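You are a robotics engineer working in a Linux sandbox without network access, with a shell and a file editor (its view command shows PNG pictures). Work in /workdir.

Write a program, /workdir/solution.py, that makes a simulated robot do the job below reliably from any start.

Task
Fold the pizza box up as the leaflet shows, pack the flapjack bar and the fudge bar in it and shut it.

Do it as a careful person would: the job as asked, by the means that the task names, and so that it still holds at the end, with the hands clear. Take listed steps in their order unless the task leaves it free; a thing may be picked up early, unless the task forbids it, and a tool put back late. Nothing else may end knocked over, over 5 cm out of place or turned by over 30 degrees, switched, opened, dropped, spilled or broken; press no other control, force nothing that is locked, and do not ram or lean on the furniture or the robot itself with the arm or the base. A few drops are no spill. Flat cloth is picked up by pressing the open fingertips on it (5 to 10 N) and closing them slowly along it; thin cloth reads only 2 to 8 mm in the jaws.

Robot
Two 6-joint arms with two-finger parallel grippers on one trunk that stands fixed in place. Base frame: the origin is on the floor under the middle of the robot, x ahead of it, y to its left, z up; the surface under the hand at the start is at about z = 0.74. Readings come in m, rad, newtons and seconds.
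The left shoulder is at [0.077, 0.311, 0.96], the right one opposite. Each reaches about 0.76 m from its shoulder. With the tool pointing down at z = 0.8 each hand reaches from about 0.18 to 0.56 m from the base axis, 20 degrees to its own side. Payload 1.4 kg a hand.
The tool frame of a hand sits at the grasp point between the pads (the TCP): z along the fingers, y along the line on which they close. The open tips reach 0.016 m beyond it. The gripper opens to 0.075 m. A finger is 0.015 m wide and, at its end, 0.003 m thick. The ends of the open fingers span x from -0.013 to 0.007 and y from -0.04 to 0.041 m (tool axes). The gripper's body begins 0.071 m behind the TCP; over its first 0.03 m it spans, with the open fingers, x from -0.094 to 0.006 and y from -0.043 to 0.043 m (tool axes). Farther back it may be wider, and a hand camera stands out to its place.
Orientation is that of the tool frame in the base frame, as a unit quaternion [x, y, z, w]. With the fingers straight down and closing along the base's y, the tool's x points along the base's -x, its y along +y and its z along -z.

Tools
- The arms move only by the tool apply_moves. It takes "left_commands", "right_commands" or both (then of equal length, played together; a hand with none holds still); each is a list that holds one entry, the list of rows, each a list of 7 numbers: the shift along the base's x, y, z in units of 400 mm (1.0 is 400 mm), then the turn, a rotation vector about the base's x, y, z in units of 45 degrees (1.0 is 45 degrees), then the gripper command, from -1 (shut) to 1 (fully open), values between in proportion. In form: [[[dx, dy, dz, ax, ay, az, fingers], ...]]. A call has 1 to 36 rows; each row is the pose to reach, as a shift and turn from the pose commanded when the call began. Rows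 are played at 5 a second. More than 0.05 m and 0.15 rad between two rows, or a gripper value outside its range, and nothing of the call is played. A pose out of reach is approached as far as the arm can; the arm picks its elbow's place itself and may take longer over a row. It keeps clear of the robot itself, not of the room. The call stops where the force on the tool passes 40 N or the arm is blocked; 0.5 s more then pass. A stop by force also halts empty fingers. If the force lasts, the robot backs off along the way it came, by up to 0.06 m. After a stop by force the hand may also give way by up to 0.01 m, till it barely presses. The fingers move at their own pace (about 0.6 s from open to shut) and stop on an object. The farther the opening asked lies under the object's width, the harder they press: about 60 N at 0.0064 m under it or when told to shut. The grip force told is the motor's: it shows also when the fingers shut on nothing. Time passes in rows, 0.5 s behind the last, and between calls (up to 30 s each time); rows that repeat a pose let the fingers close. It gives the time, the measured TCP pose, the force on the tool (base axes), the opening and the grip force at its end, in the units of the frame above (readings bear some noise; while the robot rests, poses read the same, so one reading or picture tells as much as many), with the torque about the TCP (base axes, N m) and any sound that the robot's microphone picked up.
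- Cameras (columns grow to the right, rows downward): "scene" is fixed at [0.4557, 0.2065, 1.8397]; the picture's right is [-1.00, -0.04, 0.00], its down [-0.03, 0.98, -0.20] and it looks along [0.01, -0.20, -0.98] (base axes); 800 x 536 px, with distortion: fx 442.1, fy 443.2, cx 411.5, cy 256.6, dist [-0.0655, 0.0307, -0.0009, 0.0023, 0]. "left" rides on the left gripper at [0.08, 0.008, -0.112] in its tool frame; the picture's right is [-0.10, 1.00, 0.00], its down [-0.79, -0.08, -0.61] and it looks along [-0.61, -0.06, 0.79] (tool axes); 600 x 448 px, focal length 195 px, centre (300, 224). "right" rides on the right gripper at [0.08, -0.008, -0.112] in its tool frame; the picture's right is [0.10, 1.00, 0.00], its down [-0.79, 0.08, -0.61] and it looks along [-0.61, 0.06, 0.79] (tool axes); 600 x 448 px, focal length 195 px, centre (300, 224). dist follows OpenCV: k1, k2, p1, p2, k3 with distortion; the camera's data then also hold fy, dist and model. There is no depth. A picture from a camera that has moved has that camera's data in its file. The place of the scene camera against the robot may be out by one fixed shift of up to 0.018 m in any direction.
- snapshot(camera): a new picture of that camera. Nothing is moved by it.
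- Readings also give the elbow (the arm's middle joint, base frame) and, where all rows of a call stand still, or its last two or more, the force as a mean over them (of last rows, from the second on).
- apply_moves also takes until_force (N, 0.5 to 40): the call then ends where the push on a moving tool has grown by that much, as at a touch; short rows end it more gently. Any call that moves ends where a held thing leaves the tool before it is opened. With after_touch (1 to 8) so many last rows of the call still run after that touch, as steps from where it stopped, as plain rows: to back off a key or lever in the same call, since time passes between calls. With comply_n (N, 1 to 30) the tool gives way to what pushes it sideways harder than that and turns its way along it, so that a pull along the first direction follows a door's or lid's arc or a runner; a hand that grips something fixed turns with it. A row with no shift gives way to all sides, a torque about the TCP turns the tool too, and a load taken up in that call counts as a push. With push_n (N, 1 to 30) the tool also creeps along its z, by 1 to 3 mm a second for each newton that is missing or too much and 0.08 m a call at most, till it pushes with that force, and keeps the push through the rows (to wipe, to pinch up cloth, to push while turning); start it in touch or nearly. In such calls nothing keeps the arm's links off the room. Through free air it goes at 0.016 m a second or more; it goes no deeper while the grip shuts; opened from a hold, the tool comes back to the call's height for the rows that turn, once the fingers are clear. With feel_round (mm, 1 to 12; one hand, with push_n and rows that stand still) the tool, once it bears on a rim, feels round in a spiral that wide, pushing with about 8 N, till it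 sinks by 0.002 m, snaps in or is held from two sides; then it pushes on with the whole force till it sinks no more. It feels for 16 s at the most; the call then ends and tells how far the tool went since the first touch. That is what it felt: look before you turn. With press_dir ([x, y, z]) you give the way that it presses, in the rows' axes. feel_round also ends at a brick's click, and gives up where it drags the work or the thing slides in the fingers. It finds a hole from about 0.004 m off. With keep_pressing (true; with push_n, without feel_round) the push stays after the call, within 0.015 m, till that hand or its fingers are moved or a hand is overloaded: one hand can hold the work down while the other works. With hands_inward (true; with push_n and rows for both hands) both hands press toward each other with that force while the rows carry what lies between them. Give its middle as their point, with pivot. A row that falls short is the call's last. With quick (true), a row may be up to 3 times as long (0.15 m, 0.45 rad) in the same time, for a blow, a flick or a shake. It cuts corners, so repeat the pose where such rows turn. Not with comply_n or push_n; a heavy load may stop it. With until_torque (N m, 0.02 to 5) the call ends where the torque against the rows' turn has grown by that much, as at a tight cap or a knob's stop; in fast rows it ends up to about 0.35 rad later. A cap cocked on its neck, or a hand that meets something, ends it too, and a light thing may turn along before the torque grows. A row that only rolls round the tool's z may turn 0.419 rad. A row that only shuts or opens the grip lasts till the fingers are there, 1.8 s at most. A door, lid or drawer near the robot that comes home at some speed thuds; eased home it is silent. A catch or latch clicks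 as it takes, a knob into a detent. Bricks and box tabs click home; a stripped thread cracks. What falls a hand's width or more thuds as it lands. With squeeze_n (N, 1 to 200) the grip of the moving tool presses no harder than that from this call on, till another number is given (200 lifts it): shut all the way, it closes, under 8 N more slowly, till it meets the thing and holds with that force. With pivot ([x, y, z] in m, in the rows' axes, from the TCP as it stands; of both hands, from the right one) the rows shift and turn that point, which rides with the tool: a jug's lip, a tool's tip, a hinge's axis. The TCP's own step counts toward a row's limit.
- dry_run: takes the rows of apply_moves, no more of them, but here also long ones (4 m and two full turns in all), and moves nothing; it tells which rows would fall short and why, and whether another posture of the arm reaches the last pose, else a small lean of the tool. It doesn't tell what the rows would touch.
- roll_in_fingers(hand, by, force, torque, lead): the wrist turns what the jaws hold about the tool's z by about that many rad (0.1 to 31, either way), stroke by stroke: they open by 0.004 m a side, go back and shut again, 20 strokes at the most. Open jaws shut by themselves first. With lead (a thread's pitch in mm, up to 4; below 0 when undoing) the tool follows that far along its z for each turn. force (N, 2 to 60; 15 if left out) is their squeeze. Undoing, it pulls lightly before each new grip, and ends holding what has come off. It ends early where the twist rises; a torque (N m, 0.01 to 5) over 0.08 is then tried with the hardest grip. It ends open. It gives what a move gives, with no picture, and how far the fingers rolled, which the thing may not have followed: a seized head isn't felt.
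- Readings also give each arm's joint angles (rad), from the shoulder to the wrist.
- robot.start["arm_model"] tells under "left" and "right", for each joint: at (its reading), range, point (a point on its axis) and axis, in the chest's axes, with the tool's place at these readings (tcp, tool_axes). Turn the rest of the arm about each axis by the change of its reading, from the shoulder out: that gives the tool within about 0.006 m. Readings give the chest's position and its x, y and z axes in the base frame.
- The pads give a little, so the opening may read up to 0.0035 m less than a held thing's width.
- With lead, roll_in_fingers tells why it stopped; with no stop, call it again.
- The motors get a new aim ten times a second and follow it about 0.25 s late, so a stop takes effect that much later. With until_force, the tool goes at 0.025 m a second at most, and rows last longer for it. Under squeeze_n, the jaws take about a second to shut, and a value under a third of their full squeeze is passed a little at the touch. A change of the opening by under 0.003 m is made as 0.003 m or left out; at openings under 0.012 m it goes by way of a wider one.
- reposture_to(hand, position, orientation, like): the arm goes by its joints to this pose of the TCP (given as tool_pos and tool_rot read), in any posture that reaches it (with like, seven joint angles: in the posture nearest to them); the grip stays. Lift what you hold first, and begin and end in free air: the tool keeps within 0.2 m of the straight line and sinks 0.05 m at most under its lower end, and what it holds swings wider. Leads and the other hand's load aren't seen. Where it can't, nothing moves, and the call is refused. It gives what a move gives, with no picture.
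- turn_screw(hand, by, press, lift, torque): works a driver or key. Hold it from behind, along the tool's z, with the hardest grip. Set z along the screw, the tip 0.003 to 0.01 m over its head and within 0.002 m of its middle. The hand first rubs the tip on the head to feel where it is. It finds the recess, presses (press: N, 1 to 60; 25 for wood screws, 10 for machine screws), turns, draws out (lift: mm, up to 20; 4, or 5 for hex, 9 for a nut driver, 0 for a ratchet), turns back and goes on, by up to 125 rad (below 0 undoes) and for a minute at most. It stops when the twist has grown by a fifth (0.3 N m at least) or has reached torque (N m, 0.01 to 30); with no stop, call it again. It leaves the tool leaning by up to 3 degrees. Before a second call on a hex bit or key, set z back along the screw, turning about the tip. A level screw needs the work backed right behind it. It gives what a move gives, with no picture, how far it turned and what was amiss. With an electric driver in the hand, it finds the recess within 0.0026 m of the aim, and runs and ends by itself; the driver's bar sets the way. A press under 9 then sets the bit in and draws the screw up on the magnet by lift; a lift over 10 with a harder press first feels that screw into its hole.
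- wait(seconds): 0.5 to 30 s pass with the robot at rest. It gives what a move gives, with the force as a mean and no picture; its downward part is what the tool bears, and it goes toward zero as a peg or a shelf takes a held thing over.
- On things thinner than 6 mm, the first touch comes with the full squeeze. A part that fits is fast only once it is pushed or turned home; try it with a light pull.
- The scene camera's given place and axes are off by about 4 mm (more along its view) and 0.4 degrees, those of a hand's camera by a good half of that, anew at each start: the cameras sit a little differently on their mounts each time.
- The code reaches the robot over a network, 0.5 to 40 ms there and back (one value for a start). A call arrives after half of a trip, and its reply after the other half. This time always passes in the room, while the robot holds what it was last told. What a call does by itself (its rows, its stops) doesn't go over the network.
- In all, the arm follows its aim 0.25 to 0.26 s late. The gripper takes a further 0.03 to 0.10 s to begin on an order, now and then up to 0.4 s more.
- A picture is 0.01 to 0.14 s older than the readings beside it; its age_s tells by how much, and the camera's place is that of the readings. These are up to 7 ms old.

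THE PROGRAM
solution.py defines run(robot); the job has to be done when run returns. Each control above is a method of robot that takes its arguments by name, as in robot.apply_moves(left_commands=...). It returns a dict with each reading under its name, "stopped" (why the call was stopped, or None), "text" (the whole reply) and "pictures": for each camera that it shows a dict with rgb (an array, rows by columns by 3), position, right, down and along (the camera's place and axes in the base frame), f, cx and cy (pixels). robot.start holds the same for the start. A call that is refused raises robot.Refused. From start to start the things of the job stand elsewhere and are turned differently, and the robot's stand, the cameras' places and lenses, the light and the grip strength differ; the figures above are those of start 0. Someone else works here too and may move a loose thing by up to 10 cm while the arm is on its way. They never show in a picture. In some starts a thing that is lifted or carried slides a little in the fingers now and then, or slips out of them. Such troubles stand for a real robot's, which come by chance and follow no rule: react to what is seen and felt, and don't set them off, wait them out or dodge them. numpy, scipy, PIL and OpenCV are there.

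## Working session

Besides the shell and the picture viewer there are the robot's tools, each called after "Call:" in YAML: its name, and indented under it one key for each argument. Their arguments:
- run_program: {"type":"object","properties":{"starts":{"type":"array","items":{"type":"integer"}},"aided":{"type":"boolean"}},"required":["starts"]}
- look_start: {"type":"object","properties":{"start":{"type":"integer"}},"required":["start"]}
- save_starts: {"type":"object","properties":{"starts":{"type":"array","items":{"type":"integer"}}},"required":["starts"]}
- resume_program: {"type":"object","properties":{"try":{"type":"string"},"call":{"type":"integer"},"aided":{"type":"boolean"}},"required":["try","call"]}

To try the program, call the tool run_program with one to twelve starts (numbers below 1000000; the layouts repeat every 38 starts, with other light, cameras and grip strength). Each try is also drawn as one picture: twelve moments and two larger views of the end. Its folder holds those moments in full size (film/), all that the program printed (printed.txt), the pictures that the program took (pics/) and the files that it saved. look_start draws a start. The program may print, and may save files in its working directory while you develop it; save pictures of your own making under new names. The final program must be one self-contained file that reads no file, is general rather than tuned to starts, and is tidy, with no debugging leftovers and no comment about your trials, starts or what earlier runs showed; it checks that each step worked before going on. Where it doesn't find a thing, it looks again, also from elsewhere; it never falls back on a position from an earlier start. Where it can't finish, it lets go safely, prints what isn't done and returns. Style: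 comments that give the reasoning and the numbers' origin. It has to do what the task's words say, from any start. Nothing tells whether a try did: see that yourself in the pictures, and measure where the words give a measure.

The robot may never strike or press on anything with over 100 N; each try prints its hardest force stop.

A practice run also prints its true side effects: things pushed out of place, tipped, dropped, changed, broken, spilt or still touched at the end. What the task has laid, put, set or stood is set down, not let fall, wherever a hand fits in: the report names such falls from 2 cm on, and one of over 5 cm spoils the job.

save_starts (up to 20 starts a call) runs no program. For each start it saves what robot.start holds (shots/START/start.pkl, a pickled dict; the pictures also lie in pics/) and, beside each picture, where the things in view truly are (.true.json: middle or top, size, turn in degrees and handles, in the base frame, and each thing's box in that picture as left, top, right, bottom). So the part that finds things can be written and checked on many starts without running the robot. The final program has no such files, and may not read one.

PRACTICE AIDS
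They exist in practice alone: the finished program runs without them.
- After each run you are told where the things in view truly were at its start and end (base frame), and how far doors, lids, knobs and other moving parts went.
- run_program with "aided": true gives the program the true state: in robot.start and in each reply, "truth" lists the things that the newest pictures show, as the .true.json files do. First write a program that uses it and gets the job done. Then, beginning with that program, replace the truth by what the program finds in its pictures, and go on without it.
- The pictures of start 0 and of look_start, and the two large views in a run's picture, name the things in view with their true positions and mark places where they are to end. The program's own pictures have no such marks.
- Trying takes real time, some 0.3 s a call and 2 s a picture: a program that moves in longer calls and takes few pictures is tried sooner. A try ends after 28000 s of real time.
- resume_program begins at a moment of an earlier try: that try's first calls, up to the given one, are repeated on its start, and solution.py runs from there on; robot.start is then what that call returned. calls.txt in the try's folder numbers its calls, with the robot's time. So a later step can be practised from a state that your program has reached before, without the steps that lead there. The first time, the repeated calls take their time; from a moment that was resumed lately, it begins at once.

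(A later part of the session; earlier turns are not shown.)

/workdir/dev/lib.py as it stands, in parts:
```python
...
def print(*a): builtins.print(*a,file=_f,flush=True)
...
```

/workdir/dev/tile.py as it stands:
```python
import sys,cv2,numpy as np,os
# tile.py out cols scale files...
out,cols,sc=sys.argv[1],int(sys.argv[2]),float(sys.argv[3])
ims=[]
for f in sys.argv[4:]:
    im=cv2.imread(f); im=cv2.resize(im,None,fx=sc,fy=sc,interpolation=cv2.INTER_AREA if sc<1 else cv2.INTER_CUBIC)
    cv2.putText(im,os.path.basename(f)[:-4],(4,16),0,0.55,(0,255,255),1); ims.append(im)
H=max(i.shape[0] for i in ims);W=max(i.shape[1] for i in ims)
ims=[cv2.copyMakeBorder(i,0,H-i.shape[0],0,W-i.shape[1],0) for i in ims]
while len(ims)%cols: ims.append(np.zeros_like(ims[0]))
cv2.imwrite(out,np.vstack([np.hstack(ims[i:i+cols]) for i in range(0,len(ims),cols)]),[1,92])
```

```bash
cd /workdir && head -48 runs/099_start72/out.txt | cut -c1-150; echo ...; sed -n '/#pack the flapjack/,$p' runs/099_start72/out.txt | cut -c1-170; cat src/i_bars.py | sed -n '/^def plan_move/,$p'
```

```text
survey 1 blan 0.81 268,-176,61 leaf 1.80 510,-336,-44 flap 0.72 588,120,58 fudg 0.59 608,-96,20
  v1s none 0.88/73 ~B269,-174,61 
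  v2l none 0.93/129 ~ 
  v3l none 0.92/180 ~ 
  v4r none 0.84/164 ~ 
  v5r none 0.89/139 ~ 
edge -45,130
@1 32.0
#clear away the flapjack 0  t32 cpu5
clear 8 left 584,120,58 100/7 636,184,-20 0 1,0,-34,-7
bar 0.53 584,116,64 584,120,58 
    down l 403,-141,15 e 0,0,0 F 0,0,1 w75/0 | 
    grip l 404,-141,15 e 1,0,0 F 0,7,1 w48/8 | 
lack 2
    set l 488,-151,13 e 0,3,1 F -1,3,3 w48/8 | 
bar 0.50 -8,4,174 
@2 63.0
#clear away the flapjack 0  t63 cpu15
@3 67.3
#clear away the fudge 0  t67 cpu15
clear 7 right 604,-92,20 131/19 632,-119,-17 96 1,0,-33,0
bar 0.44 588,-96,20 604,-92,20 
    down r 216,-246,9 e -4,2,-3 F 1,-1,0 w75/0 | 
    grip r 220,-246,10 e -1,1,-2 F 2,-1,1 w48/4 | 
lack 2
    set r 218,-292,7 e -2,3,-2 F 1,0,2 w48/3 | 
bar 0.48 -4,-1,179 
@4 88.7
#clear away the fudge 0  t89 cpu20
clear 7 right 628,-120,162 98/12 705,-105,216 26 -1,0,-46,0
bar 0.33 616,-116,162 628,-120,162 
    down r 214,-287,9 e -2,1,-3 F -1,1,1 w75/0 | 
    grip r 214,-287,8 e -3,1,-4 F 1,0,1 w48/4 | 
lack 2
    set r 263,-349,3 e -4,4,-6 F -4,5,1 w48/3 | 
bar 0.32 -1,-3,-178 
seek fudge 0.62 712,-96,40 
@5 121.3
#clear away the fudge 0  t121 cpu25
@6 121.3
pinch side- only -2
  places 1 best 13
slide 267,-170,61 -> 320,-155,61 12 right -66,-1,-17,7,20
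  v6r  0.93/148 ~ 
    on r -69,0,2 e -3,3,-1 F 0,0,8 w0/42 | 
    dragged r -24,-48,2 e 3,-6,-2 F -2,3,3 w0/42 | 
  v7r  0.92/176 ~B305,-160,62 
@7 133.9
...
#pack the flapjack 0  t1396 cpu395
pack -2,-2,-4,-2 -2,-34,360 8 left -1,-1,-25,-6
bar 0.53 636,192,158 628,188,154 
    down l 199,-176,16 e 0,0,2 F 0,-1,2 w75/0 | 
    grip l 199,-177,14 e 0,0,0 F 0,4,0 w48/3 | 
lack 17
  v120l  0.79/127 ~ 
    set l -1,-31,17 e 2,3,3 F 0,0,3 w49/3 | 
bar 0.66 -2,-3,0 
@39 1427.7
#pack the fudge 0  t1428 cpu398
pack -18 -2,34,180 -15 right 1,-1,-55,3
tow 8 right 595,-86,69 1,-9,-46,-3
bar 0.42 708,-108,38 712,-96,40 
    down r -90,-277,14 e 2,0,0 F 1,-2,2 w75/0 | 
    grip r -88,-281,22 e 4,-5,9 F -3,6,1 w29/0 | 
lack 0
bar 0.42 125,-22,-29 
seek fudge 0.63 720,-100,40 
@40 1459.8
#pack the fudge 0  t1460 cpu402
pack -18 -2,34,180 -15 right 1,1,-55,-3
tow 8 right 598,-83,74 1,-17,-44,-9
bar 0.46 712,-112,40 720,-100,40 
    down r -100,-279,21 e 1,-3,5 F 2,-5,2 w75/0 | 
    grip r -98,-283,26 e 3,-7,10 F -2,5,1 w30/0 | 
lack 0
bar 0.38 178,-21,-34 
seek fudge 0.61 780,-92,40 
@41 1486.0
#pack the fudge 0  t1486 cpu407
pack -52 -2,34,180 -45 right 1,-8,-60,-12
tow -inf
draw -15 right 5,-18,71,7,61,-2,-112
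bar 0.54 776,-92,40 780,-92,40 
    on r -68,-348,28 e 9,-7,14 F -2,5,5 w0/40 | 
    dragged r -13,-312,18 e -7,-11,4 F 0,-6,0 w0/41 | 
seek fudge 0.61 780,-92,40 
  v121l  0.84/138 ~ 
@42 1518.9
#pack the fudge 0  t1519 cpu410
pack -52 -2,34,180 -45 right 1,-8,-60,-12
STUCK no hand can take the fudge bar to the box
@43 1518.9
#pack the fudge 0  t1519 cpu410
pack -52 -2,34,180 -45 right 1,-8,-60,-12
STUCK no hand can take the fudge bar to the box
GIVE UP pack the fudge
def plan_move(b,name,worth,height,later):
    """The place on the table that `worth` likes best, with 25 mm beside the bar for the fingers and within reach when the card stands as in `later`: (least clearance, hand, place, grasp).
    A bar that only slides may be taken near its end."""
    card=Card(b.est.box()); lies=np.array(b.room.bars[name],float); others=b.room.solids(name); found=[(-np.inf,-np.inf,None,None,None)]
    def free(P): return min(beyond(P,others).min(),card.gaps(P).min())
    def clearance(h,goal,how):
        m=min(free(bar_rim(goal,25))-4,b.room.on_table(bar_rim(goal)).min()-20)
        if not height: m=min(m,*(free(bar_rim(lies+(goal-lies)*t)) for t in(0.25,0.5,0.75)))
        for place,state,ups in((goal,later,(0,40)),(lies,card,(0,40)),((lies+goal)/2,card,(height,))):
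            if m>-15: m=min(m,bar_reach(b,name,place,h,how,state,*ups))
        return m
    for room,h,(sign,along,pitch,slant) in grasps(b,name,card,BALANCED if height else 44):
        def move(far,az,turned,pitch): return np.array([*(shoulder(h)+far*heading(az))[:2],lies[2]+turned]),(sign,along,pitch,slant)
        def score(*x): goal,how=move(*x); return min(clearance(h,goal,how),7)+worth(h,goal)-0.02*abs(how[2])-0.01*np.linalg.norm(goal-lies)
        if room<-4: continue
        value,x=search(score,(380,690),(-35,20) if h=='left' else (-20,35),(-90,90),(pitch-4,pitch+4) if room<12 else (max(pitch-45,-60),min(pitch+45,60)),draws=600); goal,how=move(*x)
        found.append((value-0.3*abs(slant),clearance(h,goal,how),h,goal,how))
    return max(found,key=lambda f:f[0])[1:]
def in_the_way(place):
    """How far a bar reaches into the two circles that the tray and the lid sweep at the places that suit the arms best."""
    return max(0,*(r-np.linalg.norm(bar_rim(place)[:,:2]-c,axis=1).min() for c,r in(((440,-30),250),((330,-300),220))))
def clear_bar(b,name):
    """While the blank is flat, see that a bar lies out of the way of the folding, and where a hand can take it past the folded box. It is set on a bare part of the table."""
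    for g in HANDS: make_way(b,g)
    lies=b.room.bars[name]; own=block([*lies[:2],TABLE],lies[2],BAR/2+20); later=Card(State([440,-20,TABLE],rot(Z,88),{**ROLLED,'back':22,'flap':60,**dict.fromkeys(EARS+WINGS,90)})); reach=max(room for room,_,_ in grasps(b,name,later,BALANCED))
    if reach>2 and in_the_way(lies)<35: return b.cleared.add(name)
    vw=b.look('scene'); bare=colours(vw)['table']
    def worth(h,place):
        P=np.r_[bar_rim(place,25),bar_rim(place,-10)]; share=np.maximum(lookup(vw,bare,P),beyond(P,own)[:,0]<=0).mean()
        return 30*min(share-0.9,0)-0.15*in_the_way(place)-0.06*max(np.linalg.norm((shoulder(h)-[*place[:2],0])[:2])-600,0)
    room,h,goal,how=plan_move(b,name,worth,30,later); log('clear %.0f'%room,h,I(lies),'%.0f/%.0f'%(in_the_way(lies),reach),*(h and (I(goal),'%.0f'%in_the_way(goal),I(how)) or()))
    if room>-1 and worth(h,goal)+min(room,3)>min(reach,3)-0.15*in_the_way(lies)+2: carry_bar(b,name,h,how,lambda:goal,TABLE,30)
    elif not(reach<-1 and room<=-1 and fetch_bar(b,name)): b.cleared.add(name)
def fetch_bar(b,name):
    """Bring a bar that is too far off for a grasp at its middle nearer to a shoulder, and into line with the arm. False if it is as well placed as can be."""
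    def worth(h,place):
        arm=np.array([*place[:2],960])-shoulder(h); return -0.08*max(np.linalg.norm(arm),540)-4*abs(heading(place[2]+90)@unit(arm))
    card=Card(b.est.box()); room,h,goal,how=plan_move(b,name,worth,0,card); log('tow %.0f'%room,*(h and (h,I(goal),I(how)) or()))
    if room>-2 and worth(h,goal)>worth(h,b.room.bars[name])+2: carry_bar(b,name,h,how,lambda:goal,TABLE,1)
    elif max(reach for reach,_,_ in grasps(b,name,card,BALANCED))<0: draw_bar(b,name)
    else: return False
    return True
def pack_bar(b,name):
    """Put a bar into the box, at a place that leaves a good one for the other bar."""
    st=b.est.box(); plans=[]
    for slot in free_slots(b):
        value,*plan=plan_bar(b,st,name,slot); opposite=(-4-slot[0],-slot[1],slot[2])
        later=min([plan_bar(b,st,n,opposite,60)[0] for n in b.room.bars if n!=name],default=0); plans.append((value+0.7*max(min(later,3),-10),slot,*plan))
    _,slot,room,h,flip,*how=max(plans,key=lambda f:f[0]); log('pack',I([p[0] for p in plans]),I(slot),'%.0f'%room,h,I(how))
    if room<0 and b.tries['pack the '+name]<4 and fetch_bar(b,name): return
    if room<-8: raise Stuck('no hand can take the %s bar to the box'%name)
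    carry_bar(b,name,h,how,lambda:in_room(b.est.box(),slot)+[0,0,flip],TABLE+THICK,45)
```

View /workdir/runs/099_start72/film.png

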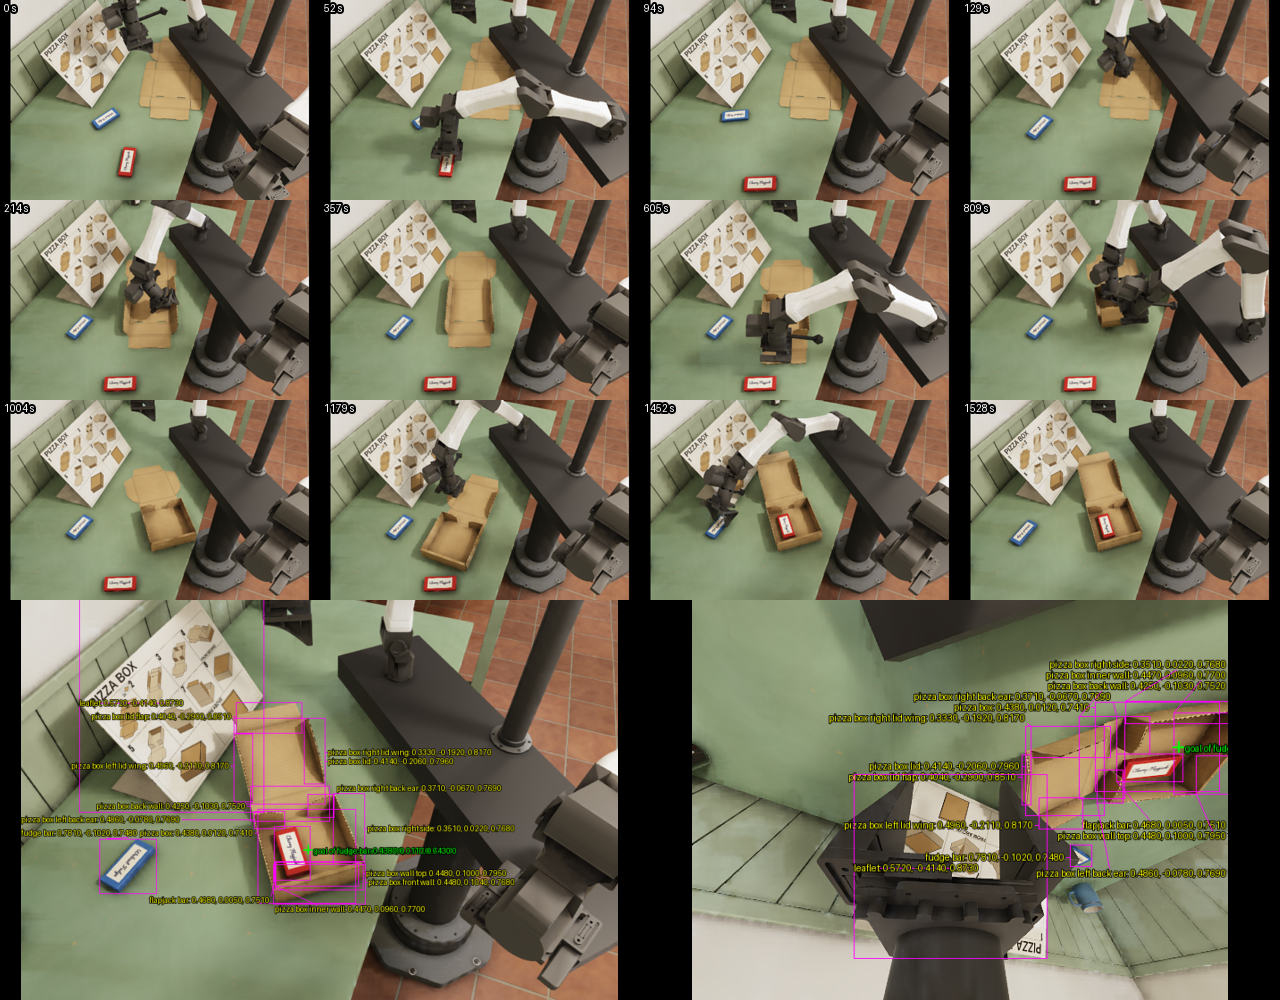

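```bash
cd /workdir && ls runs/099_start72/pics/*.png | tail -14 | tr '\n' ' '; tail -62 runs/099_start72/calls.txt | cut -c1-110 | head -48; python3 dev/tile.py view/a.jpg 3 0.8 $(ls runs/099_start72/pics/*_right.png | tail -6)
```

```text
runs/099_start72/pics/630_right.png runs/099_start72/pics/642_right.png runs/099_start72/pics/646_left.png runs/099_start72/pics/653_left.png runs/099_start72/pics/657_left.png runs/099_start72/pics/660_right.png runs/099_start72/pics/668_right.png runs/099_start72/pics/670_scene.png runs/099_start72/pics/672_right.png runs/099_start72/pics/679_right.png runs/099_start72/pics/681_scene.png runs/099_start72/pics/683_right.png runs/099_start72/pics/690_scene.png runs/099_start72/pics/694_left.png 579 1382.1 s apply_moves
580 1383.6 s apply_moves
581 1385.1 s apply_moves
582 1386.8 s apply_moves
583 1392.3 s wait
584 1394.7 s apply_moves
585 1396.4 s apply_moves
586 1396.4 s snapshot
587 1403.0 s apply_moves
588 1405.0 s apply_moves
589 1408.6 s apply_moves
590 1408.6 s snapshot
591 1410.3 s apply_moves
592 1411.4 s apply_moves
593 1412.5 s apply_moves
594 1414.7 s apply_moves
595 1416.0 s apply_moves
596 1420.6 s apply_moves
597 1420.6 s snapshot
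598 1423.9 s apply_moves
599 1425.8 s apply_moves
600 1427.7 s apply_moves
601 1427.7 s snapshot
602 1437.0 s apply_moves
603 1443.4 s apply_moves
604 1443.4 s snapshot
605 1444.8 s apply_moves
606 1446.1 s apply_moves
607 1447.3 s apply_moves
608 1450.4 s apply_moves
609 1451.5 s apply_moves
610 1453.1 s apply_moves
611 1453.1 s snapshot
612 1459.8 s apply_moves
613 1459.8 s snapshot
614 1469.7 s apply_moves
615 1469.7 s snapshot
616 1471.1 s apply_moves
617 1472.2 s apply_moves
618 1473.3 s apply_moves
619 1476.5 s apply_moves
620 1477.6 s apply_moves
621 1479.1 s apply_moves
622 1479.2 s snapshot
623 1486.0 s apply_moves
624 1486.0 s snapshot
625 1495.2 s apply_moves
626 1495.2 s snapshot
```

View /workdir/view/a.jpg

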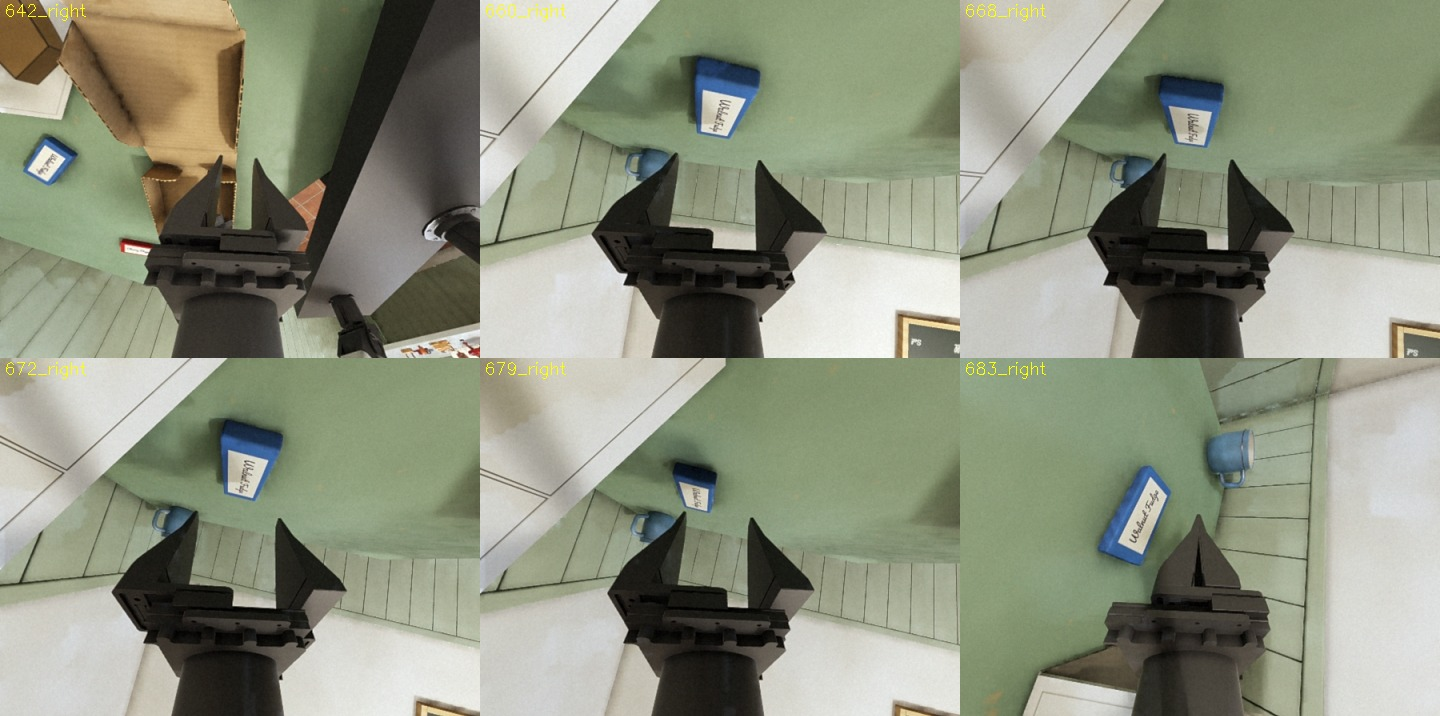

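```bash
cd /workdir && head -44 runs/099_start74/out.txt | cut -c1-130; echo ...; sed -n '/^lift the flap only/,/#pinch wing-/p' runs/099_start74/out.txt | cut -c1-130 | grep -v '^@'; echo ...; sed -n '/#pinch flap/,$p' runs/099_start74/out.txt | cut -c1-150 | head -50; grep -n '!!' runs/099_start74/out.txt | cut -c1-120
```

```text
survey 3 blan 0.54 264,-128,43 leaf 1.69 473,-322,-55 flap 0.70 492,116,154 fudg 0.53 544,-76,86
  v1s none 0.63/99 ~B260,-124,43 
  v2l none 0.83/106 ~ 
  v3l none 0.81/145 ~ 
  v4r none 0.97/216 ~B253,-118,43 
  v5r none 0.92/125 ~ 
edge -46,118
@1 38.6
#clear away the flapjack 0  t39 cpu9
clear 9 left 480,120,154 122/7 560,260,107 0 -1,0,-1,0
bar 0.56 492,120,150 480,120,154 
    down l 335,13,22 e 0,-1,12 F 1,-8,7 w75/0 | 
    grip l 340,14,21 e 4,0,11 F -3,6,5 w30/0 | 
lack 2
bar 0.63 -32,-140,47 
@2 62.6
#clear away the flapjack 0  t63 cpu17
clear 9 left 528,120,154 100/7 548,222,160 0 -1,0,-6,0
bar 0.61 528,120,154 528,120,154 
    down l 363,-11,12 e 0,0,2 F -1,-1,1 w75/0 | 
    grip l 361,-10,8 e -2,2,-3 F 2,-1,0 w47/9 | 
lack 2
    set l 445,54,7 e -1,3,-1 F -3,4,0 w47/6 | 
bar 0.56 0,2,0 
@3 89.2
#clear away the flapjack 0  t89 cpu22
@4 93.8
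#clear away the fudge 0  t94 cpu22
clear 10 left 532,-68,86 179/15 657,265,134 0 -1,0,-45,0
bar 0.34 536,-56,80 532,-68,86 
    down l 245,-149,12 e 0,2,0 F 1,-1,1 w75/0 | 
    grip l 245,-148,12 e 0,2,0 F -1,4,0 w47/10 | 
lack 2
    set l 556,12,11 e 0,3,2 F -1,0,3 w47/9 | 
bar 0.40 -1,3,-2 
seek fudge 0.60 656,260,138 
@5 126.0
#clear away the fudge 0  t126 cpu31
@6 126.0
pinch side- only -7
  places 1 best 6
slide 253,-117,42 -> 320,-110,42 12 right -65,0,-20,17,-53
  v6r  0.88/150 ~ 
    on r -68,-3,0 e -5,-2,-3 F -3,0,5 w0/38 | 
...
lift the flap only -14
  places 5 best 6
shift 423,-91,47 -> 440,85,75 4:s,l,-1,2,0,0 side+ 1
  v88l  0.72/159 ~ 
    grasp l 2,87,37 e 1,0,-1 F 0,1,2 w2/19 | 
    there l 100,187,37 e 1,0,-1 F -2,-1,3 w2/19 | 
  v89l  0.72/154 ~B439,82,74 
#lift the flap 3:r,-1,-33,-17  t1008 cpu281
  v90r  0.88/133 ~ 
    catch r -340,-28,-6 e -3,5,-5 F -4,1,28 w50/16 | 
    d6 50,42,48 r -313,-29,-5 e -2,4,-1 F -1,-3,18 w40/17 | 
  v91r  0.86/101 ~flap=18 
  v92r  0.91/91 ~flap=22 
#fold the back 9:r,f,-1,5,-1,-16,-32,-8 hold 28,5,0,12,-1,-5 t1038 cpu285
  v93l  0.87/215 ~ 
    hold l 28,11,1 e -2,7,-2 F -1,0,20 w0/41 | 
  v94r  0.83/116 ~ 
    down r -368,5,4 e 0,-1,-1 F -1,0,2 w44/0 | 
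    in r -335,7,20 e -4,1,-2 F -2,-1,-2 w38/1 | 
    grasp r -327,6,26 e 2,1,2 F 0,0,-3 w3/12 | 
    23 r -306,9,115 e 8,4,1 F 3,1,-6 w3/12 | 
    46 r -255,9,186 e 4,3,-6 F 5,-2,-7 w3/11 | 
    70 r -185,8,232 e -7,3,-9 F 1,1,-6 w3/11 | 
    93 r -94,9,249 e -11,3,-7 F -10,5,-13 w3/11 | 
    back r -332,4,24 e 1,-2,1 F 1,1,3 w3/12 | 
  v95r  0.81/106 ~back=5 
#lay the lid back 14:r,120,-4,0,-1,-42 hold 28,5,0,12,-1,-5 t1077 cpu287
  v96r  0.78/184 ~ 
    laid r -213,-5,1 e -2,-1,-2 F 0,1,7 w0/42 | 
  v97r  0.40/85 ~back=1 
pinch wing+ only 0
  places 5 best 8
shift 441,79,74 -> 470,100,68 4:s,l,-1,-2,1,0 side+ 1
  v98l  0.71/162 ~ 
    grasp l -1,90,35 e 0,2,-2 F 2,0,0 w2/21 | 
    there l 39,66,36 e 2,2,-1 F -1,1,1 w2/20 | 
  v99l  0.81/169 ~B468,103,68 
#pinch wing+ 8:r,1,-211,-3  t1112 cpu292
  v100r  0.86/146 ~ 
    catch r -214,104,-5 e -5,3,-4 F 0,4,25 w50/16 | 
    d6 50,43,48 r -217,77,-6 e -8,2,-2 F 4,2,19 w41/15 | 
  v101r  0.85/132 ~wing+=17 
  v102r  0.83/181 ~ 
  v103r  0.92/166 ~wing+=20 
    d26 70,28,57 r -212,58,-3 e -1,1,0 F 4,0,17 w53/5 | 
  v104r  0.80/136 ~wing+=32 B468,99,71 
    d30 145,46,20 r -222,57,3 e -11,4,7 F -5,8,20 w34/7 | 
  v105r  0.84/145 ~wing+=54 B468,93,74 
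   !! row 3 (right hand):  limit at 40 N (the readings ar 
   !! row 3 (right hand):  limit at 40 N (the readings ar 
   !! row 4 (right hand):  limit at 40 N (the readings ar 
    d40 145,46,26 r -199,45,20 e 0,0,0 F 0,1,2 w17/1 | 
  v106r  0.83/134 ~wing+=70 B479,98,80 
#pinch wing- 11:r,-1,-272,0  t1190 cpu296
...
#pinch flap 9:r,-1,21,-15  t1362 cpu311
  v125r  0.90/195 ~ 
    d28 102,35,41 r -300,27,-1 e -10,6,2 F 1,-5,15 w38/14 | 
  v126r  0.93/203 ~flap=38 B484,117,73 
    d33 102,24,40 r -285,23,-4 e 0,2,-2 F -1,-2,13 w21/3 | 
  v127r  0.90/218 ~flap=64 wing+=92 
@39 1401.8
#raise the lid 6:r,w,1,138,-19,-15 hold 16,35,0,10,-5,19 t1402 cpu316
  v128l  0.87/237 ~ 
    hold l 17,43,0 e -1,13,-2 F 0,4,21 w0/42 | 
  v129r  0.90/103 ~ 
    down r -293,83,50 e -2,1,-1 F 0,-1,2 w36/0 | 
    in r -286,86,24 e -4,4,-3 F -2,0,3 w30/0 | 
    grasp r -281,79,29 e -1,-1,0 F 1,0,2 w2/7 | 
    20 r -260,79,97 e 6,-3,4 F 3,0,-5 w3/8 | 
    40 r -223,82,142 e 1,0,-5 F -2,2,-5 w3/9 | 
    60 r -175,83,175 e -8,1,-8 F -4,2,-7 w3/8 | 
    80 r -121,83,195 e -22,1,-3 F -10,2,-8 w3/9 | 
    back r -208,82,161 e 5,0,7 F 5,-3,0 w3/9 | 
  v130r  0.59/124 ~back=21 
@40 1439.6
#pack the flapjack 0  t1440 cpu319
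pack -7,-7,-8,-7 -2,-34,360 -8 left -1,-1,-3,-2
tow -inf
draw -2 left 7,-30,60,0,15,-18,107
bar 0.59 556,224,162 548,224,160 
    on l 158,-24,5 e -3,8,-2 F -2,6,2 w0/42 | 
    dragged l 107,1,6 e 6,-3,-1 F 3,-2,0 w0/42 | 
seek flapjack 0.58 532,184,174 
  v131l  0.60/117 ~B472,88,77 
@41 1476.1
#pack the flapjack 0  t1476 cpu325
pack 7,7,8,7 -36,0,270 8 left -1,6,-18,0
bar 0.58 532,188,174 532,184,174 
    down l 110,-30,12 e -1,0,1 F -1,0,2 w75/0 | 
    grip l 109,-30,12 e -2,-1,1 F 0,1,2 w58/7 | 
lack 2
bar 0.35 65,143,-173 
seek flapjack 0.38 524,192,174 
seek flapjack 0.38 524,192,-6 
seek flapjack 0.09 528,180,6 
seek flapjack 0.00 -100,-800,184 
seek flapjack 0.00 -100,-800,184 
STUCK the flapjack bar was not found
@42 1535.4
#pack the flapjack 0  t1535 cpu332
pack 5,5,5,5 -36,0,270 4 left -1,1,-20,0
bar 0.51 520,196,174 532,188,174 
    down l 115,-18,13 e -2,3,1 F 0,7,3 w75/0 | 
    grip l 114,-22,13 e -3,-1,1 F 0,-1,3 w56/7 | 
70:   !! row 12 (right hand): the held thing left the tool|o 
73:   !! row 24 (right hand):  limit at 40 N (the readings a 
74:   !! row 1 (right hand): the held thing left the tool|os 
266:   !!  ['heard: click, click']
323:   !! row 3 (right hand):  limit at 40 N (the readings ar 
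324:   !! row 3 (right hand):  limit at 40 N (the readings ar 
325:   !! row 4 (right hand):  limit at 40 N (the readings ar 
365:   !! row 2 (left hand):  limit at 40 N (the readings are 
```

View /workdir/runs/099_start74/film.png

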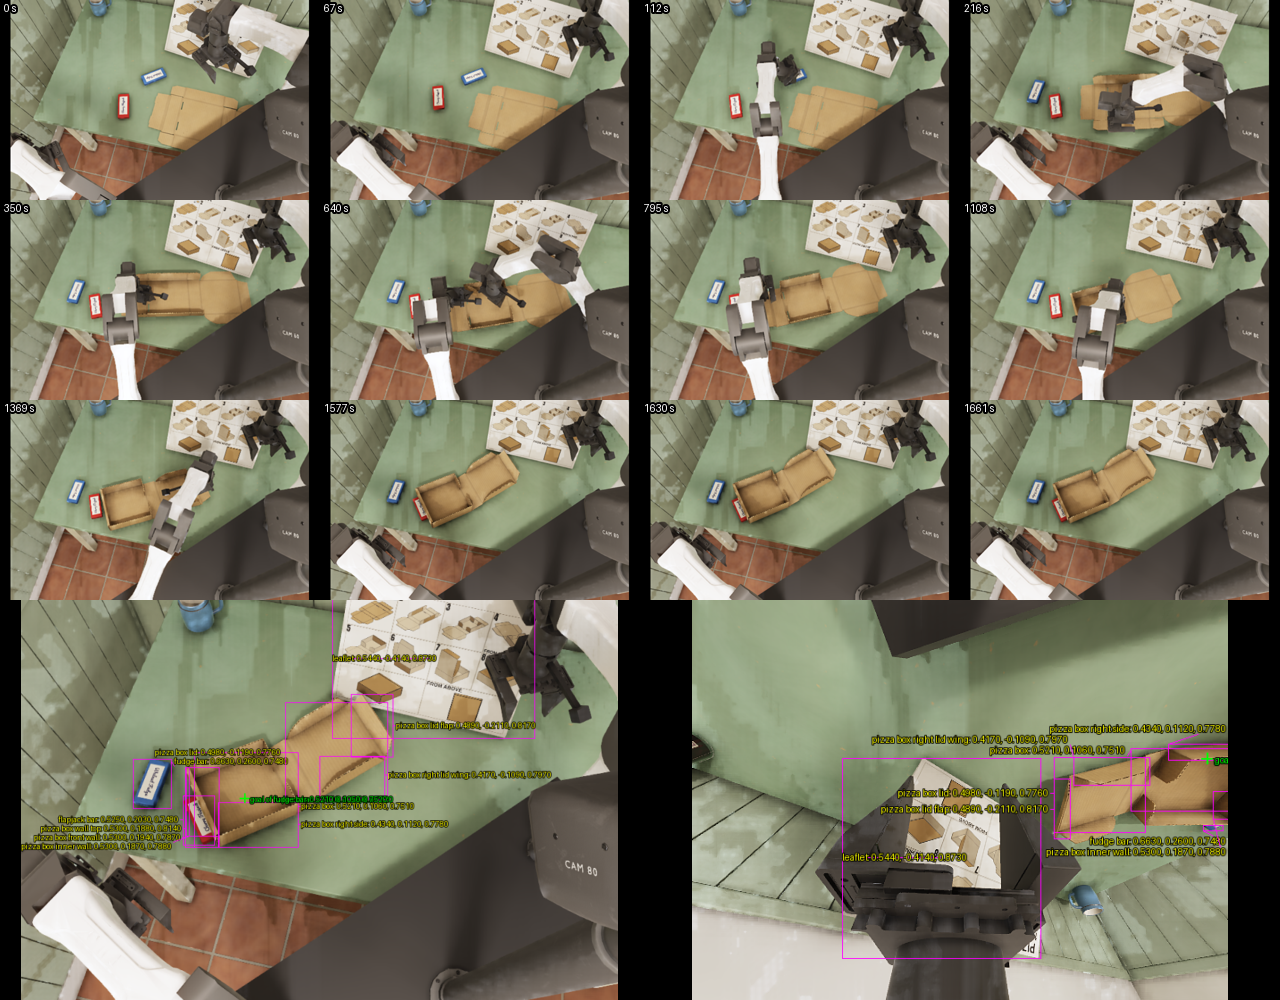

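```bash
cd /workdir && ls runs/099_start74/film; python3 - <<'E'
import cv2,glob,numpy as np
for run in('099_start74','099_start72','099_start71'):
    fs=sorted(glob.glob('runs/%s/film/*'%run))[:12]; ims=[cv2.imread(f,0) for f in fs]; sift=cv2.SIFT_create(); 
    k0,d0=sift.detectAndCompute(ims[1],None); out=[]
    white=cv2.dilate((cv2.imread(fs[1]).min(-1)>185).astype(np.uint8),np.ones((15,15)))
    for f,im in zip(fs,ims):
        k,d=sift.detectAndCompute(im,None); m=[a for a,b in cv2.BFMatcher().knnMatch(d0,d,2) if a.distance<0.6*b.distance and white[int(k0[a.queryIdx].pt[1]),int(k0[a.queryIdx].pt[0])]]
        s=np.array([np.subtract(k[a.trainIdx].pt,k0[a.queryIdx].pt) for a in m]); out.append('%s:%s'%(f.split('/')[-1][:-4],np.round(np.median(s,0),1)))
    print(run,ims[0].shape,' '.join(out))
E
sed -n '/^@7 /,/#turn bear-/p' runs/099_start74/out.txt | cut -c1-120 | grep -v '^@' | head -70
```

```text
00_0s.png
01_67s.png
02_112s.png
03_216s.png
04_350s.png
05_640s.png
06_795s.png
07_1108s.png
08_1369s.png
09_1577s.png
10_1630s.png
11_1661s.png
099_start74 (400, 640) 00_0s:[0.  0.1] 01_67s:[0. 0.] 02_112s:[ 0. -0.] 03_216s:[-0.  0.] 04_350s:[ 0.1 -0.1] 05_640s:[ 0.1 -0.1] 06_795s:[-0.  -4.3] 07_1108s:[ 0.1 -6.4] 08_1369s:[ 0.3 -7.1] 09_1577s:[ 0.2 -6.3] 10_1630s:[ 0.7 -6. ] 11_1661s:[ 0.  -5.7]
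099_start72 (400, 640) 00_0s:[-0.  0.] 01_52s:[0. 0.] 02_94s:[ 0. -0.] 03_129s:[-0.  0.] 04_214s:[ 0. -0.] 05_357s:[ 0. -0.] 06_605s:[-0. -0.] 07_809s:[-0.2 -0.1] 08_1004s:[-0.2 -0.1] 09_1179s:[-0.3 -0.1] 10_1452s:[-0.3 -0.1] 11_1528s:[-0.3 -3.9]
099_start71 (400, 640) 00_0s:[-0. -0.] 01_31s:[0. 0.] 02_84s:[-0.  0.] 03_119s:[0. 0.] 04_179s:[-2.5 -0.8] 05_258s:[-2.5 -0.8] 06_468s:[-2.5 -0.8] 07_661s:[-2.5 -0.8] 08_818s:[-2.5 -0.8] 09_962s:[-2.5 -0.7] 10_1189s:[-2.5 -0.8] 11_1322s:[-2.4 -0.7]
#pinch side- 8:r,-1,45,5  t140 cpu35
  v8r  0.91/142 ~ 
    catch r 42,-109,-7 e -3,0,-5 F 4,-4,20 w56/13 | 
    d4 50,45,55 r 45,-81,-7 e 0,0,-3 F 1,-4,21 w48/16 | 
  v9r  0.83/94 ~side-=19 
  v10r  0.90/93 ~side-=22 
    d19 70,33,58 r 44,-69,-6 e -1,-2,-3 F 4,-2,14 w48/3 | 
  v11r  0.90/133 ~side-=30 B289,-109,43 
    d22 145,46,15 r 38,-66,-8 e -7,-1,-4 F 2,-5,16 w6/1 | 
  v12r  0.94/152 ~side-=73 B284,-108,43 
pinch side+ only -10
  places 1 best 12
shift 284,-108,43 -> 410,-50,60 4:s,r,-1,1,-13,0 side- 1
  v13r  0.61/106 ~side-=78 
    grasp r -1,-90,35 e -2,4,-2 F 0,0,2 w3/14 | 
    there r 155,-129,34 e -4,1,-3 F -5,1,1 w3/14 | 
  v14r  0.75/117 ~B412,-52,60 
#pinch side+ 12:r,1,0,-11  t201 cpu40
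  v15r  0.90/121 ~side-=75 
    catch r -7,116,-9 e -7,6,-7 F -1,3,28 w59/13 | 
   !! row 12 (right hand): the held thing left the tool|o 
    d7 50,43,57 r -4,97,28 e 0,0,0 F -1,2,0 w39/0 | 
  v16r  0.88/103 ~side+=13 
   !! row 24 (right hand):  limit at 40 N (the readings a 
   !! row 1 (right hand): the held thing left the tool|os 
    d16 70,41,59 r -5,87,28 e 0,0,0 F 0,0,0 w40/0 | 
  v17r  0.94/124 ~side+=27 B418,-63,59 
    d21 145,46,15 r -11,70,-8 e -11,5,-4 F 2,4,15 w7/3 | 
  v18r  0.93/135 ~side+=73 
#crease side+ 15:l,-1,47,0,-12 hold -63,-40,0,18,12,3 t240 cpu43
  v19r  0.86/164 ~ 
    hold r -70,-36,-3 e -10,4,-6 F -2,1,20 w0/42 | 
  v20l  0.84/134 ~ 
    at130 l 50,71,34 e 2,7,0 F 0,6,2 w34/1 | 
    8 l 50,62,26 e 4,10,0 F 0,7,8 w34/2 | 
    held l 50,62,26 e 4,9,0 F -1,8,6 w34/1 | 
  v21l  0.90/127 ~side+=80 
#crease side+ 14:l,-1,44,1,-12 hold -63,-40,0,18,12,3 t265 cpu46
  v22l  0.80/118 ~ 
    at130 l 45,70,33 e 2,5,-1 F 2,9,2 w34/1 | 
    8 l 45,61,26 e 4,9,0 F 0,8,6 w34/2 | 
    held l 45,61,26 e 4,9,0 F 0,8,7 w34/1 | 
  v23l  0.81/122 ~ 
#crease side- 15:r,-1,-47,0,-11 hold 63,7,0,12,-15,82 t281 cpu48
  v24l  0.96/171 ~ 
    hold l 65,10,-2 e 1,1,-4 F 0,0,21 w0/42 | 
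  v25r  0.87/177 ~ 
    at130 r -51,-66,28 e -4,-2,-5 F 3,-6,1 w34/1 | 
    8 r -49,-56,21 e -6,0,-5 F 3,-10,7 w35/2 | 
    held r -49,-55,20 e -6,1,-6 F 1,-10,6 w35/3 | 
  v26r  0.91/168 ~side-=84 
turn bear+ only -2
  places 16 best 4
shift 421,-66,58 -> 440,-20,38 4:s,l,-1,-1,0,0 side+ 1
  v27l  0.82/144 ~ 
    grasp l 0,95,34 e 1,2,-3 F 1,1,1 w3/13 | 
    there l 81,94,35 e 1,0,-2 F 0,0,1 w3/12 | 
  v28l  0.88/149 ~B438,-21,37 
#crease side+ 15:l,1,-15,0,-13 hold -75,-15,0,16,6,-29 t370 cpu138
  v29r  0.88/167 ~ 
    hold r -83,-15,-3 e -9,1,-6 F -4,0,21 w0/42 | 
  v30l  0.69/103 ~ 
    at130 l -14,68,36 e 1,4,2 F 0,5,3 w34/0 | 
    8 l -14,58,28 e 1,5,2 F -1,8,7 w35/1 | 
    12 l -14,58,26 e 2,5,0 F 0,5,11 w35/1 | 
    held l -14,58,26 e 2,4,0 F 1,5,11 w35/0 | 
  v31l  0.90/127 ~side+=85 
#turn bear+ 5:r,10,-2,39,20,0,20 hold 107,9,0,18,-10,16 t403 cpu146
  v32l  0.89/141 ~ 
    hold l 105,13,-1 e -2,3,-4 F -2,4,20 w0/43 | 
```

```bash
cd /workdir && sed -n '/#turn fear-/,/^lift the flap only/p' runs/099_start74/out.txt | cut -c1-110 | grep -v '^@' | grep -E '^#|B[0-9]|shift|catch| d[0-9]' ; for k in 64 66 67 68 69 70 71 73 75; do echo; echo $k $(grep -cE '^#' runs/099_start$k/out.txt) $(grep -E 'STUCK|FAIL|blocked' runs/099_start$k/out.txt | cut -c1-60 | tr '\n' ';') "|" $(grep -E '^#' runs/099_start$k/out.txt | sed -E 's/ -?[0-9].*//' | sort | uniq -c | awk '$1>1' | tr -s ' ' | tr '\n' ';'); done
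```

```text
#turn fear- 10:l,29,-29,72,18,0,3 hold -42,4,0,3,3,-20 t620 cpu215
#lift inner 12:l,1,2,-13  t663 cpu218
    catch l 173,11,-4 e 2,9,-3 F 0,-1,31 w62/11 | 
    d4 50,45,61 l 122,12,-6 e -18,10,-2 F 3,7,28 w41/0 | 
  v57l  0.65/102 ~top=5 B387,-37,68 
    catch l 173,7,-4 e 2,4,-2 F 3,-2,29 w63/8 | 
    d5 50,37,61 l 135,11,-6 e -5,9,-3 F 4,7,25 w40/0 | 
    catch l 174,8,-6 e 2,6,-5 F 1,1,29 w64/8 | 
    d6 50,36,62 l 137,10,-6 e -3,8,-3 F 1,4,25 w41/0 | 
  v61l  0.64/105 ~B396,-37,68 
    d10 67,46,62 l 130,10,1 e -5,8,5 F 5,7,25 w44/0 | 
    d10 67,46,62 l 128,10,0 e -7,9,5 F 4,6,24 w42/0 | 
#lift inner 11:l,1,-7,-18  t754 cpu224
    d10 67,46,62 l 127,1,-2 e -8,8,2 F 4,8,28 w40/0 | 
  v68l  0.74/123 ~B402,-37,68 
    catch l 174,1,-9 e 2,9,-7 F 2,3,29 w62/9 | 
    d4 50,38,61 l 140,-2,-3 e -1,6,0 F 4,7,27 w45/15 | 
  v71l  0.65/108 ~top=7 inner=11 B410,-41,70 
    d11 70,42,61 l 132,1,-2 e -1,8,2 F 2,1,23 w44/5 | 
  v72l  0.66/117 ~top=13 inner=14 B416,-52,70 
#true side+ 11:r,1,-11,0,-12 hold 99,-2,0,27,-24,34 t811 cpu232
#true side- 14:r,-1,-38,-1,-9 hold -26,38,0,18,-10,-46 t832 cpu234
  v79r  0.75/131 ~B420,-57,70 
#true side- 14:r,-1,-46,-1,-10 hold -26,38,0,18,-10,-46 t858 cpu236
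shift 420,-58,70 -> 425,-95,45 4:s,r,1,3,0,0 side+ 1
  v83r  0.84/169 ~B425,-96,45 
#roll the front 8:l,1,45,-30,-39 hold -34,-3,0,13,2,-37 t900 cpu254

64 34 STUCK an arm cannot follow its way; | 2 #clear away the flapjack; 2 #clear away the fudge; 2 #crease side+; 2 #crease side-; 2 #true side+; 2 #true side-;

66 37 STUCK the box has moved; | 2 #clear away the flapjack; 4 #clear away the fudge; 2 #crease side+; 3 #pack the fudge; 2 #pinch side-; 2 #true side+; 2 #true side-;

67 38 STUCK an arm cannot follow its way; | 2 #clear away the flapjack; 3 #clear away the fudge; 2 #crease side+; 2 #crease side-; 2 #crease wing-; 2 #true side+; 3 #true side-; 2 #turn fear-;

68 31 | 2 #clear away the flapjack; 2 #clear away the fudge; 2 #crease side+; 2 #crease side-; 2 #crease wing-;

69 32 | 2 #clear away the flapjack; 3 #clear away the fudge; 2 #crease side-;

70 38 v81r FAIL 0.00/0 ~back=3 flap=29 ;STUCK the box is not as expected; | 2 #clear away the flapjack; 2 #crease side-; 2 #crease wing-; 2 #fold the back; 3 #pack the fudge; 2 #pinch wing+; 2 #true side+; 2 #true side-;

71 33 | 2 #clear away the flapjack; 2 #clear away the fudge; 2 #crease side+; 2 #lift inner; 2 #true side+; 2 #turn bear-; 2 #turn fear-;

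73 32 !! row 36 (right hand): the arm was blocked|ose is now th; !! row 6 (right hand): the arm was blocked (hand on somet; | 2 #clear away the flapjack; 2 #clear away the fudge; 2 #crease side-; 2 #pinch side+; 2 #pinch side-;

75 33 !! row 7 (left hand): the arm was blocked|ose is now the ; | 2 #clear away the flapjack; 2 #clear away the fudge; 2 #crease side+; 2 #crease side-; 2 #roll the front; 2 #true side+;
```

```bash
cd /workdir && sed -n '/^def carry_bar/,/^def bar_reach/p' src/i_bars.py; sed -n '/^def draw_bar/,/^def sight_bar/p' src/i_bars.py; sed -n '/^def plan_bar/,/^def note_bar/p' src/i_bars.py; sed -n '/^def take_step/,/^def stand_back/p' src/j_job.py; sed -n '/^def elbow_room/,/^PLACES/p' src/g_place.py; grep -n "def look" -A8 src/e_move.py; sed -n '/^class Body/,/def read/p' src/e_move.py
```

```text
def carry_bar(b,name,h,how,goal,floor,lift):
    """Take a bar across its width with 5 N, which leaves no dent, lift it this high and set it down at goal(). If the way is barred, it is put back."""
    make_way(b,OTHER[h]); let_go(b,h); lies=np.array(b.room.bars[name],float); boxed=floor>TABLE
    def pick(w,**k): return bar_pose(lies,TABLE,h,*how,w,**k)
    def put(w,**k): return bar_pose(goal(),floor,h,*how,w,**k)
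    def held(): return abs(b.width(h)-BAR[1])<7
    def carry(*pts,step=14): return b.go(h,*(pt.but(grip=30) for pt in pts),step=step) and held()
    b.travel(h,pick(OPEN,up=50))
    if not sight_bar(b,h,name): return
    lies=b.room.bars[name]
    shift=follow(b,h,[pick(OPEN,up=25)],step=14); follow(b,h,[pick(OPEN)],shift*0.8,step=10); rep(b,h,'down')
    b.go(h,pick(54),step=5); b.go(h,*[pick(48).but(grip=30)]*6,squeeze_n=5); rep(b,h,'grip'); del b.room.bars[name]
    b.cargo[h]=(bar_points(lies)-pick(48).tcp)@pick(48).R; trail=[pick(48,up=lift)]
    with suppress(Stuck):
        lack,pts=b.route(h,put(48,up=95 if boxed else lift),trail[0]) if lift>1 else (0,[put(48,up=lift)]); log('lack %.0f'%lack)
        lifted=lack>-8 and held() and carry(*trail); trail+=pts if lifted else []
        if lifted and carry(*pts,step=22):
            if boxed: observe(b,h)
            carry(*(put(48,up=z) for z in((75,12) if boxed else (min(lift,12),))),*[put(48,up=-3)]*2,step=10); rep(b,h,'set')
    if held() and b.here(h).point(b.aim[h].at)[2]>TABLE+30:
        nearest=int(np.argmin([np.linalg.norm(pt.tcp-b.aim[h].tcp) for pt in trail]))
        b.outcomes=({},); carry(*trail[nearest::-1],*[pick(48,up=-3)]*2); rep(b,h,'back')
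    b.cargo={}; b.go(h,*[b.aim[h].but(w=max(b.width(h),60))]*2,step=12,squeeze_n=200,again=1,carry_on=True)
    b.go(h,b.aim[h].but(Z*max(TABLE+(95 if boxed else 65)-b.aim[h].point()[2],0)),step=12,again=1,carry_on=True); b.room.bars[name]=lies
    vw=b.look(h); b.est.see(vw); score,*place=find_bar(b.est.view(h,vw.pic,vw.tool),name); log('bar %.2f'%score,I(way(goal(),place)),tbar(name))
    if score>0.42 and (boxed or unit([*place[:2],TABLE]-vw.p)[2]<-0.6): note_bar(b,name,place)
    else: seek_bar(b,name)
def bar_reach(b,name,place,h,how,card,*ups): return min(b.spare(h,bar_pose(place,TABLE,h,*how,OPEN,up),card,('base','lid','back'),bar=name) for up in ups)
def draw_bar(b,name):
    """Hook a bar that is too far off for any grasp, and pull it nearer."""
    value,(h,*how)=plan_draw(b,b.est.box(),name); log('draw %.0f'%value,h,I(how)); make_way(b,OTHER[h]); let_go(b,h)
    b.travel(h,draw_poses(b.room.bars[name],h,*how)[0].but(Z*45))
    if sight_bar(b,h,name): b.room.bars[name]+=drag(b,h,*draw_poses(b.room.bars[name],h,*how),1.5,24)*[0.7,0.7,0]; b.outcomes=({},); seek_bar(b,name)
def sight_bar(b,h,name):
def plan_bar(b,st,name,slot,draws=100):
    """The best grasp for taking a bar to this place in the box: (worth, clearance, hand, turn of the bar, grasp)."""
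    card=Card(st); lies=np.array(b.room.bars[name],float); floor=TABLE+THICK
    def clearance(h,flip,*how):
        goal=in_room(st,slot)+[0,0,flip]; m=np.inf
        for pt,touch in((bar_pose(lies,TABLE,h,*how,OPEN),('base','lid','back')),(bar_pose(goal,floor,h,*how,60),('base',)),(bar_pose(goal,floor,h,*how,60,up=75),()),(bar_pose(lies,TABLE,h,*how,OPEN,up=40),())):
            m=min(m,b.spare(h,pt,card,touch,bar=name))
            if m<-15: break
        return m
    def score(h,flip,*how): return min(clearance(h,flip,*how),8)-0.04*abs(how[2])-0.3*abs(how[3])-0.15*abs(how[1])
    value,how=max((search(score,[h],[0,180],[1,-1],(-BALANCED,BALANCED),(-60,60),(-12,12),draws=draws) for h in HANDS),key=lambda f:f[0])
    return value,clearance(*how),*how
def note_bar(b,name,place):
def take_step(b,step):
    """Plan the step and do it. The box is moved first if that gives the hands more room, or if the step has twice been broken off here."""
    st=b.est.box(); plan=step.plan(b,st,100)
    if -40<plan[0]<step.good: plan=max(plan,step.plan(b,st,220),key=lambda f:f[0])
    barred=step.unease and b.setbacks[step.name]>=2
    if barred or plan[0]<step.good and b.tries['shift for '+step.name]<2:
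        log(step.name,'only %.0f'%plan[0]); b.tries['shift for '+step.name]+=1; b.setbacks[step.name]=0; place=find_place(b,st,step,min(plan[0],step.good)-7 if barred else plan[0])
        if place is not None: return shift_box(b,place)
    b.tries[step.name]+=1; told(b,step,plan)
    if plan[0]<-14: raise Stuck('there is no room for it')
    b.setbacks[step.name]+=1; step.do(b,plan); b.setbacks[step.name]=0
def do_job(b):
    survey(b); lost=False; troubles=0
    while troubles<25:
        try:
            if lost: lost=False; refind(b)
            if b.outcomes: take_stock(b)
            step=next_step(b)
            if step is None or b.tries[step.name]>=6: break
            take_step(b,step)
        except(Stuck,b.robot.Refused) as why: log('STUCK',why); troubles+=1; lost=isinstance(why,Lost); come_clear(b)
    return next_step(b)
def stand_back(b):
def elbow_room(b,points,place):
    """How far (mm) the card at this place keeps from the chest, the leaflet and each bar, and from hanging too far over the table's edge."""
    P=points@rot(Z,place[2]).T+[*place[:2],TABLE]; solid=beyond(P,b.room.solids()).min(0); edge=b.room.on_table(P)
    return np.r_[solid-[10,20,10,10][:len(solid)],edge.min()+65,edge[points[:,0]>-95].min()+25]
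def find_place(b,st,step,now):
    """A place to which the box can be slid and where the step has more room than `now`. The likeliest places are tried first."""
    here=place_of(st); points=rim_points(st); tight=np.minimum(elbow_room(b,points,here)-3,0); best=(now+4,None); tried=[]
    places=PLACES if handles(st) else PLACES[PLACES[:,2]==60]*[1,1,0]+here*Z
    for place in places[np.argsort(step.unease(places)+(0.01 if handles(st) else 0.1)*np.linalg.norm((places-here)*[1,1,2],axis=1))]:
        if any(np.linalg.norm((place-p)*[1,1,2.5])<38 for p in tried+[here]) or elbow_room(b,points,place).min()<0: continue
        if any((elbow_room(b,points,here+way(here,place)*t)<tight).any() for t in(0.5,0.25,0.75,0.12,0.37,0.62,0.87)): continue
        tried.append(place); best=max(best,(step.plan(b,placed(st,place),70)[0],place),key=lambda f:f[0])
        if best[0]>=step.good+3*(len(tried)<5) and best[1] is not None or len(tried)>=16: break
    log('  places',len(tried),'best %.0f'%best[0])
    return best[1]
PLACES=np.stack(np.meshgrid(np.arange(320,581,15.),np.arange(-230,101,15.),np.arange(15,126,7.5)),-1).reshape(-1,3)
153:    def look(s,name):
154-        r=s.robot.snapshot(camera=name); tell(r)
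155-        vw=s.est.view(name,r['pictures'][name],None if name=='scene' else s.read(name)); vw.room=s.room
156-        for h in HANDS: vw.hide(s.balls(h,s.here(h)),RADII*np.where(DEPTH>200,0.85,1))
157-        for h,P in s.cargo.items(): vw.hide(s.here(h).tcp+P@s.here(h).R.T,np.full(len(P),13))
158-        return vw
159-def search(score,*ranges,draws=150):
160-    """The best arguments for score(): random draws from the ranges (lists are choices), then smaller and smaller steps from the best."""
161-    def draw(): return [r[DICE.integers(len(r))] if isinstance(r,list) else DICE.uniform(*r) for r in ranges]
class Body:
    def __init__(s,robot):
        s.robot=robot; s.last=robot.start; s.est=Belief(robot.start); s.room=None
        s.cmd={h:s.read(h) for h in HANDS}; s.aim={h:s.here(h) for h in HANDS}
        s.lead={h:np.zeros(6) for h in HANDS}; s.bias={h:np.zeros(6) for h in HANDS}; s.fric={h:FRICTION.copy() for h in HANDS}
        s.q={h:inverse(h,*s.read(h)) for h in HANDS}; s.lost=set(); s.holding={}; s.cargo={}; s.clicks=s.overloads=0
        s.tries=Counter(); s.setbacks=Counter(); s.cleared=set(); s.packed={}; s.locked=s.back_folded=False; s.doubts=s.outcomes=(); s.checked=False; s.err=s.eye=None
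    def read(s,h): return np.array(s.last[h+'_tool_pos'])*1000,Rotation.from_quat(s.last[h+'_tool_rot']).as_matrix()
```

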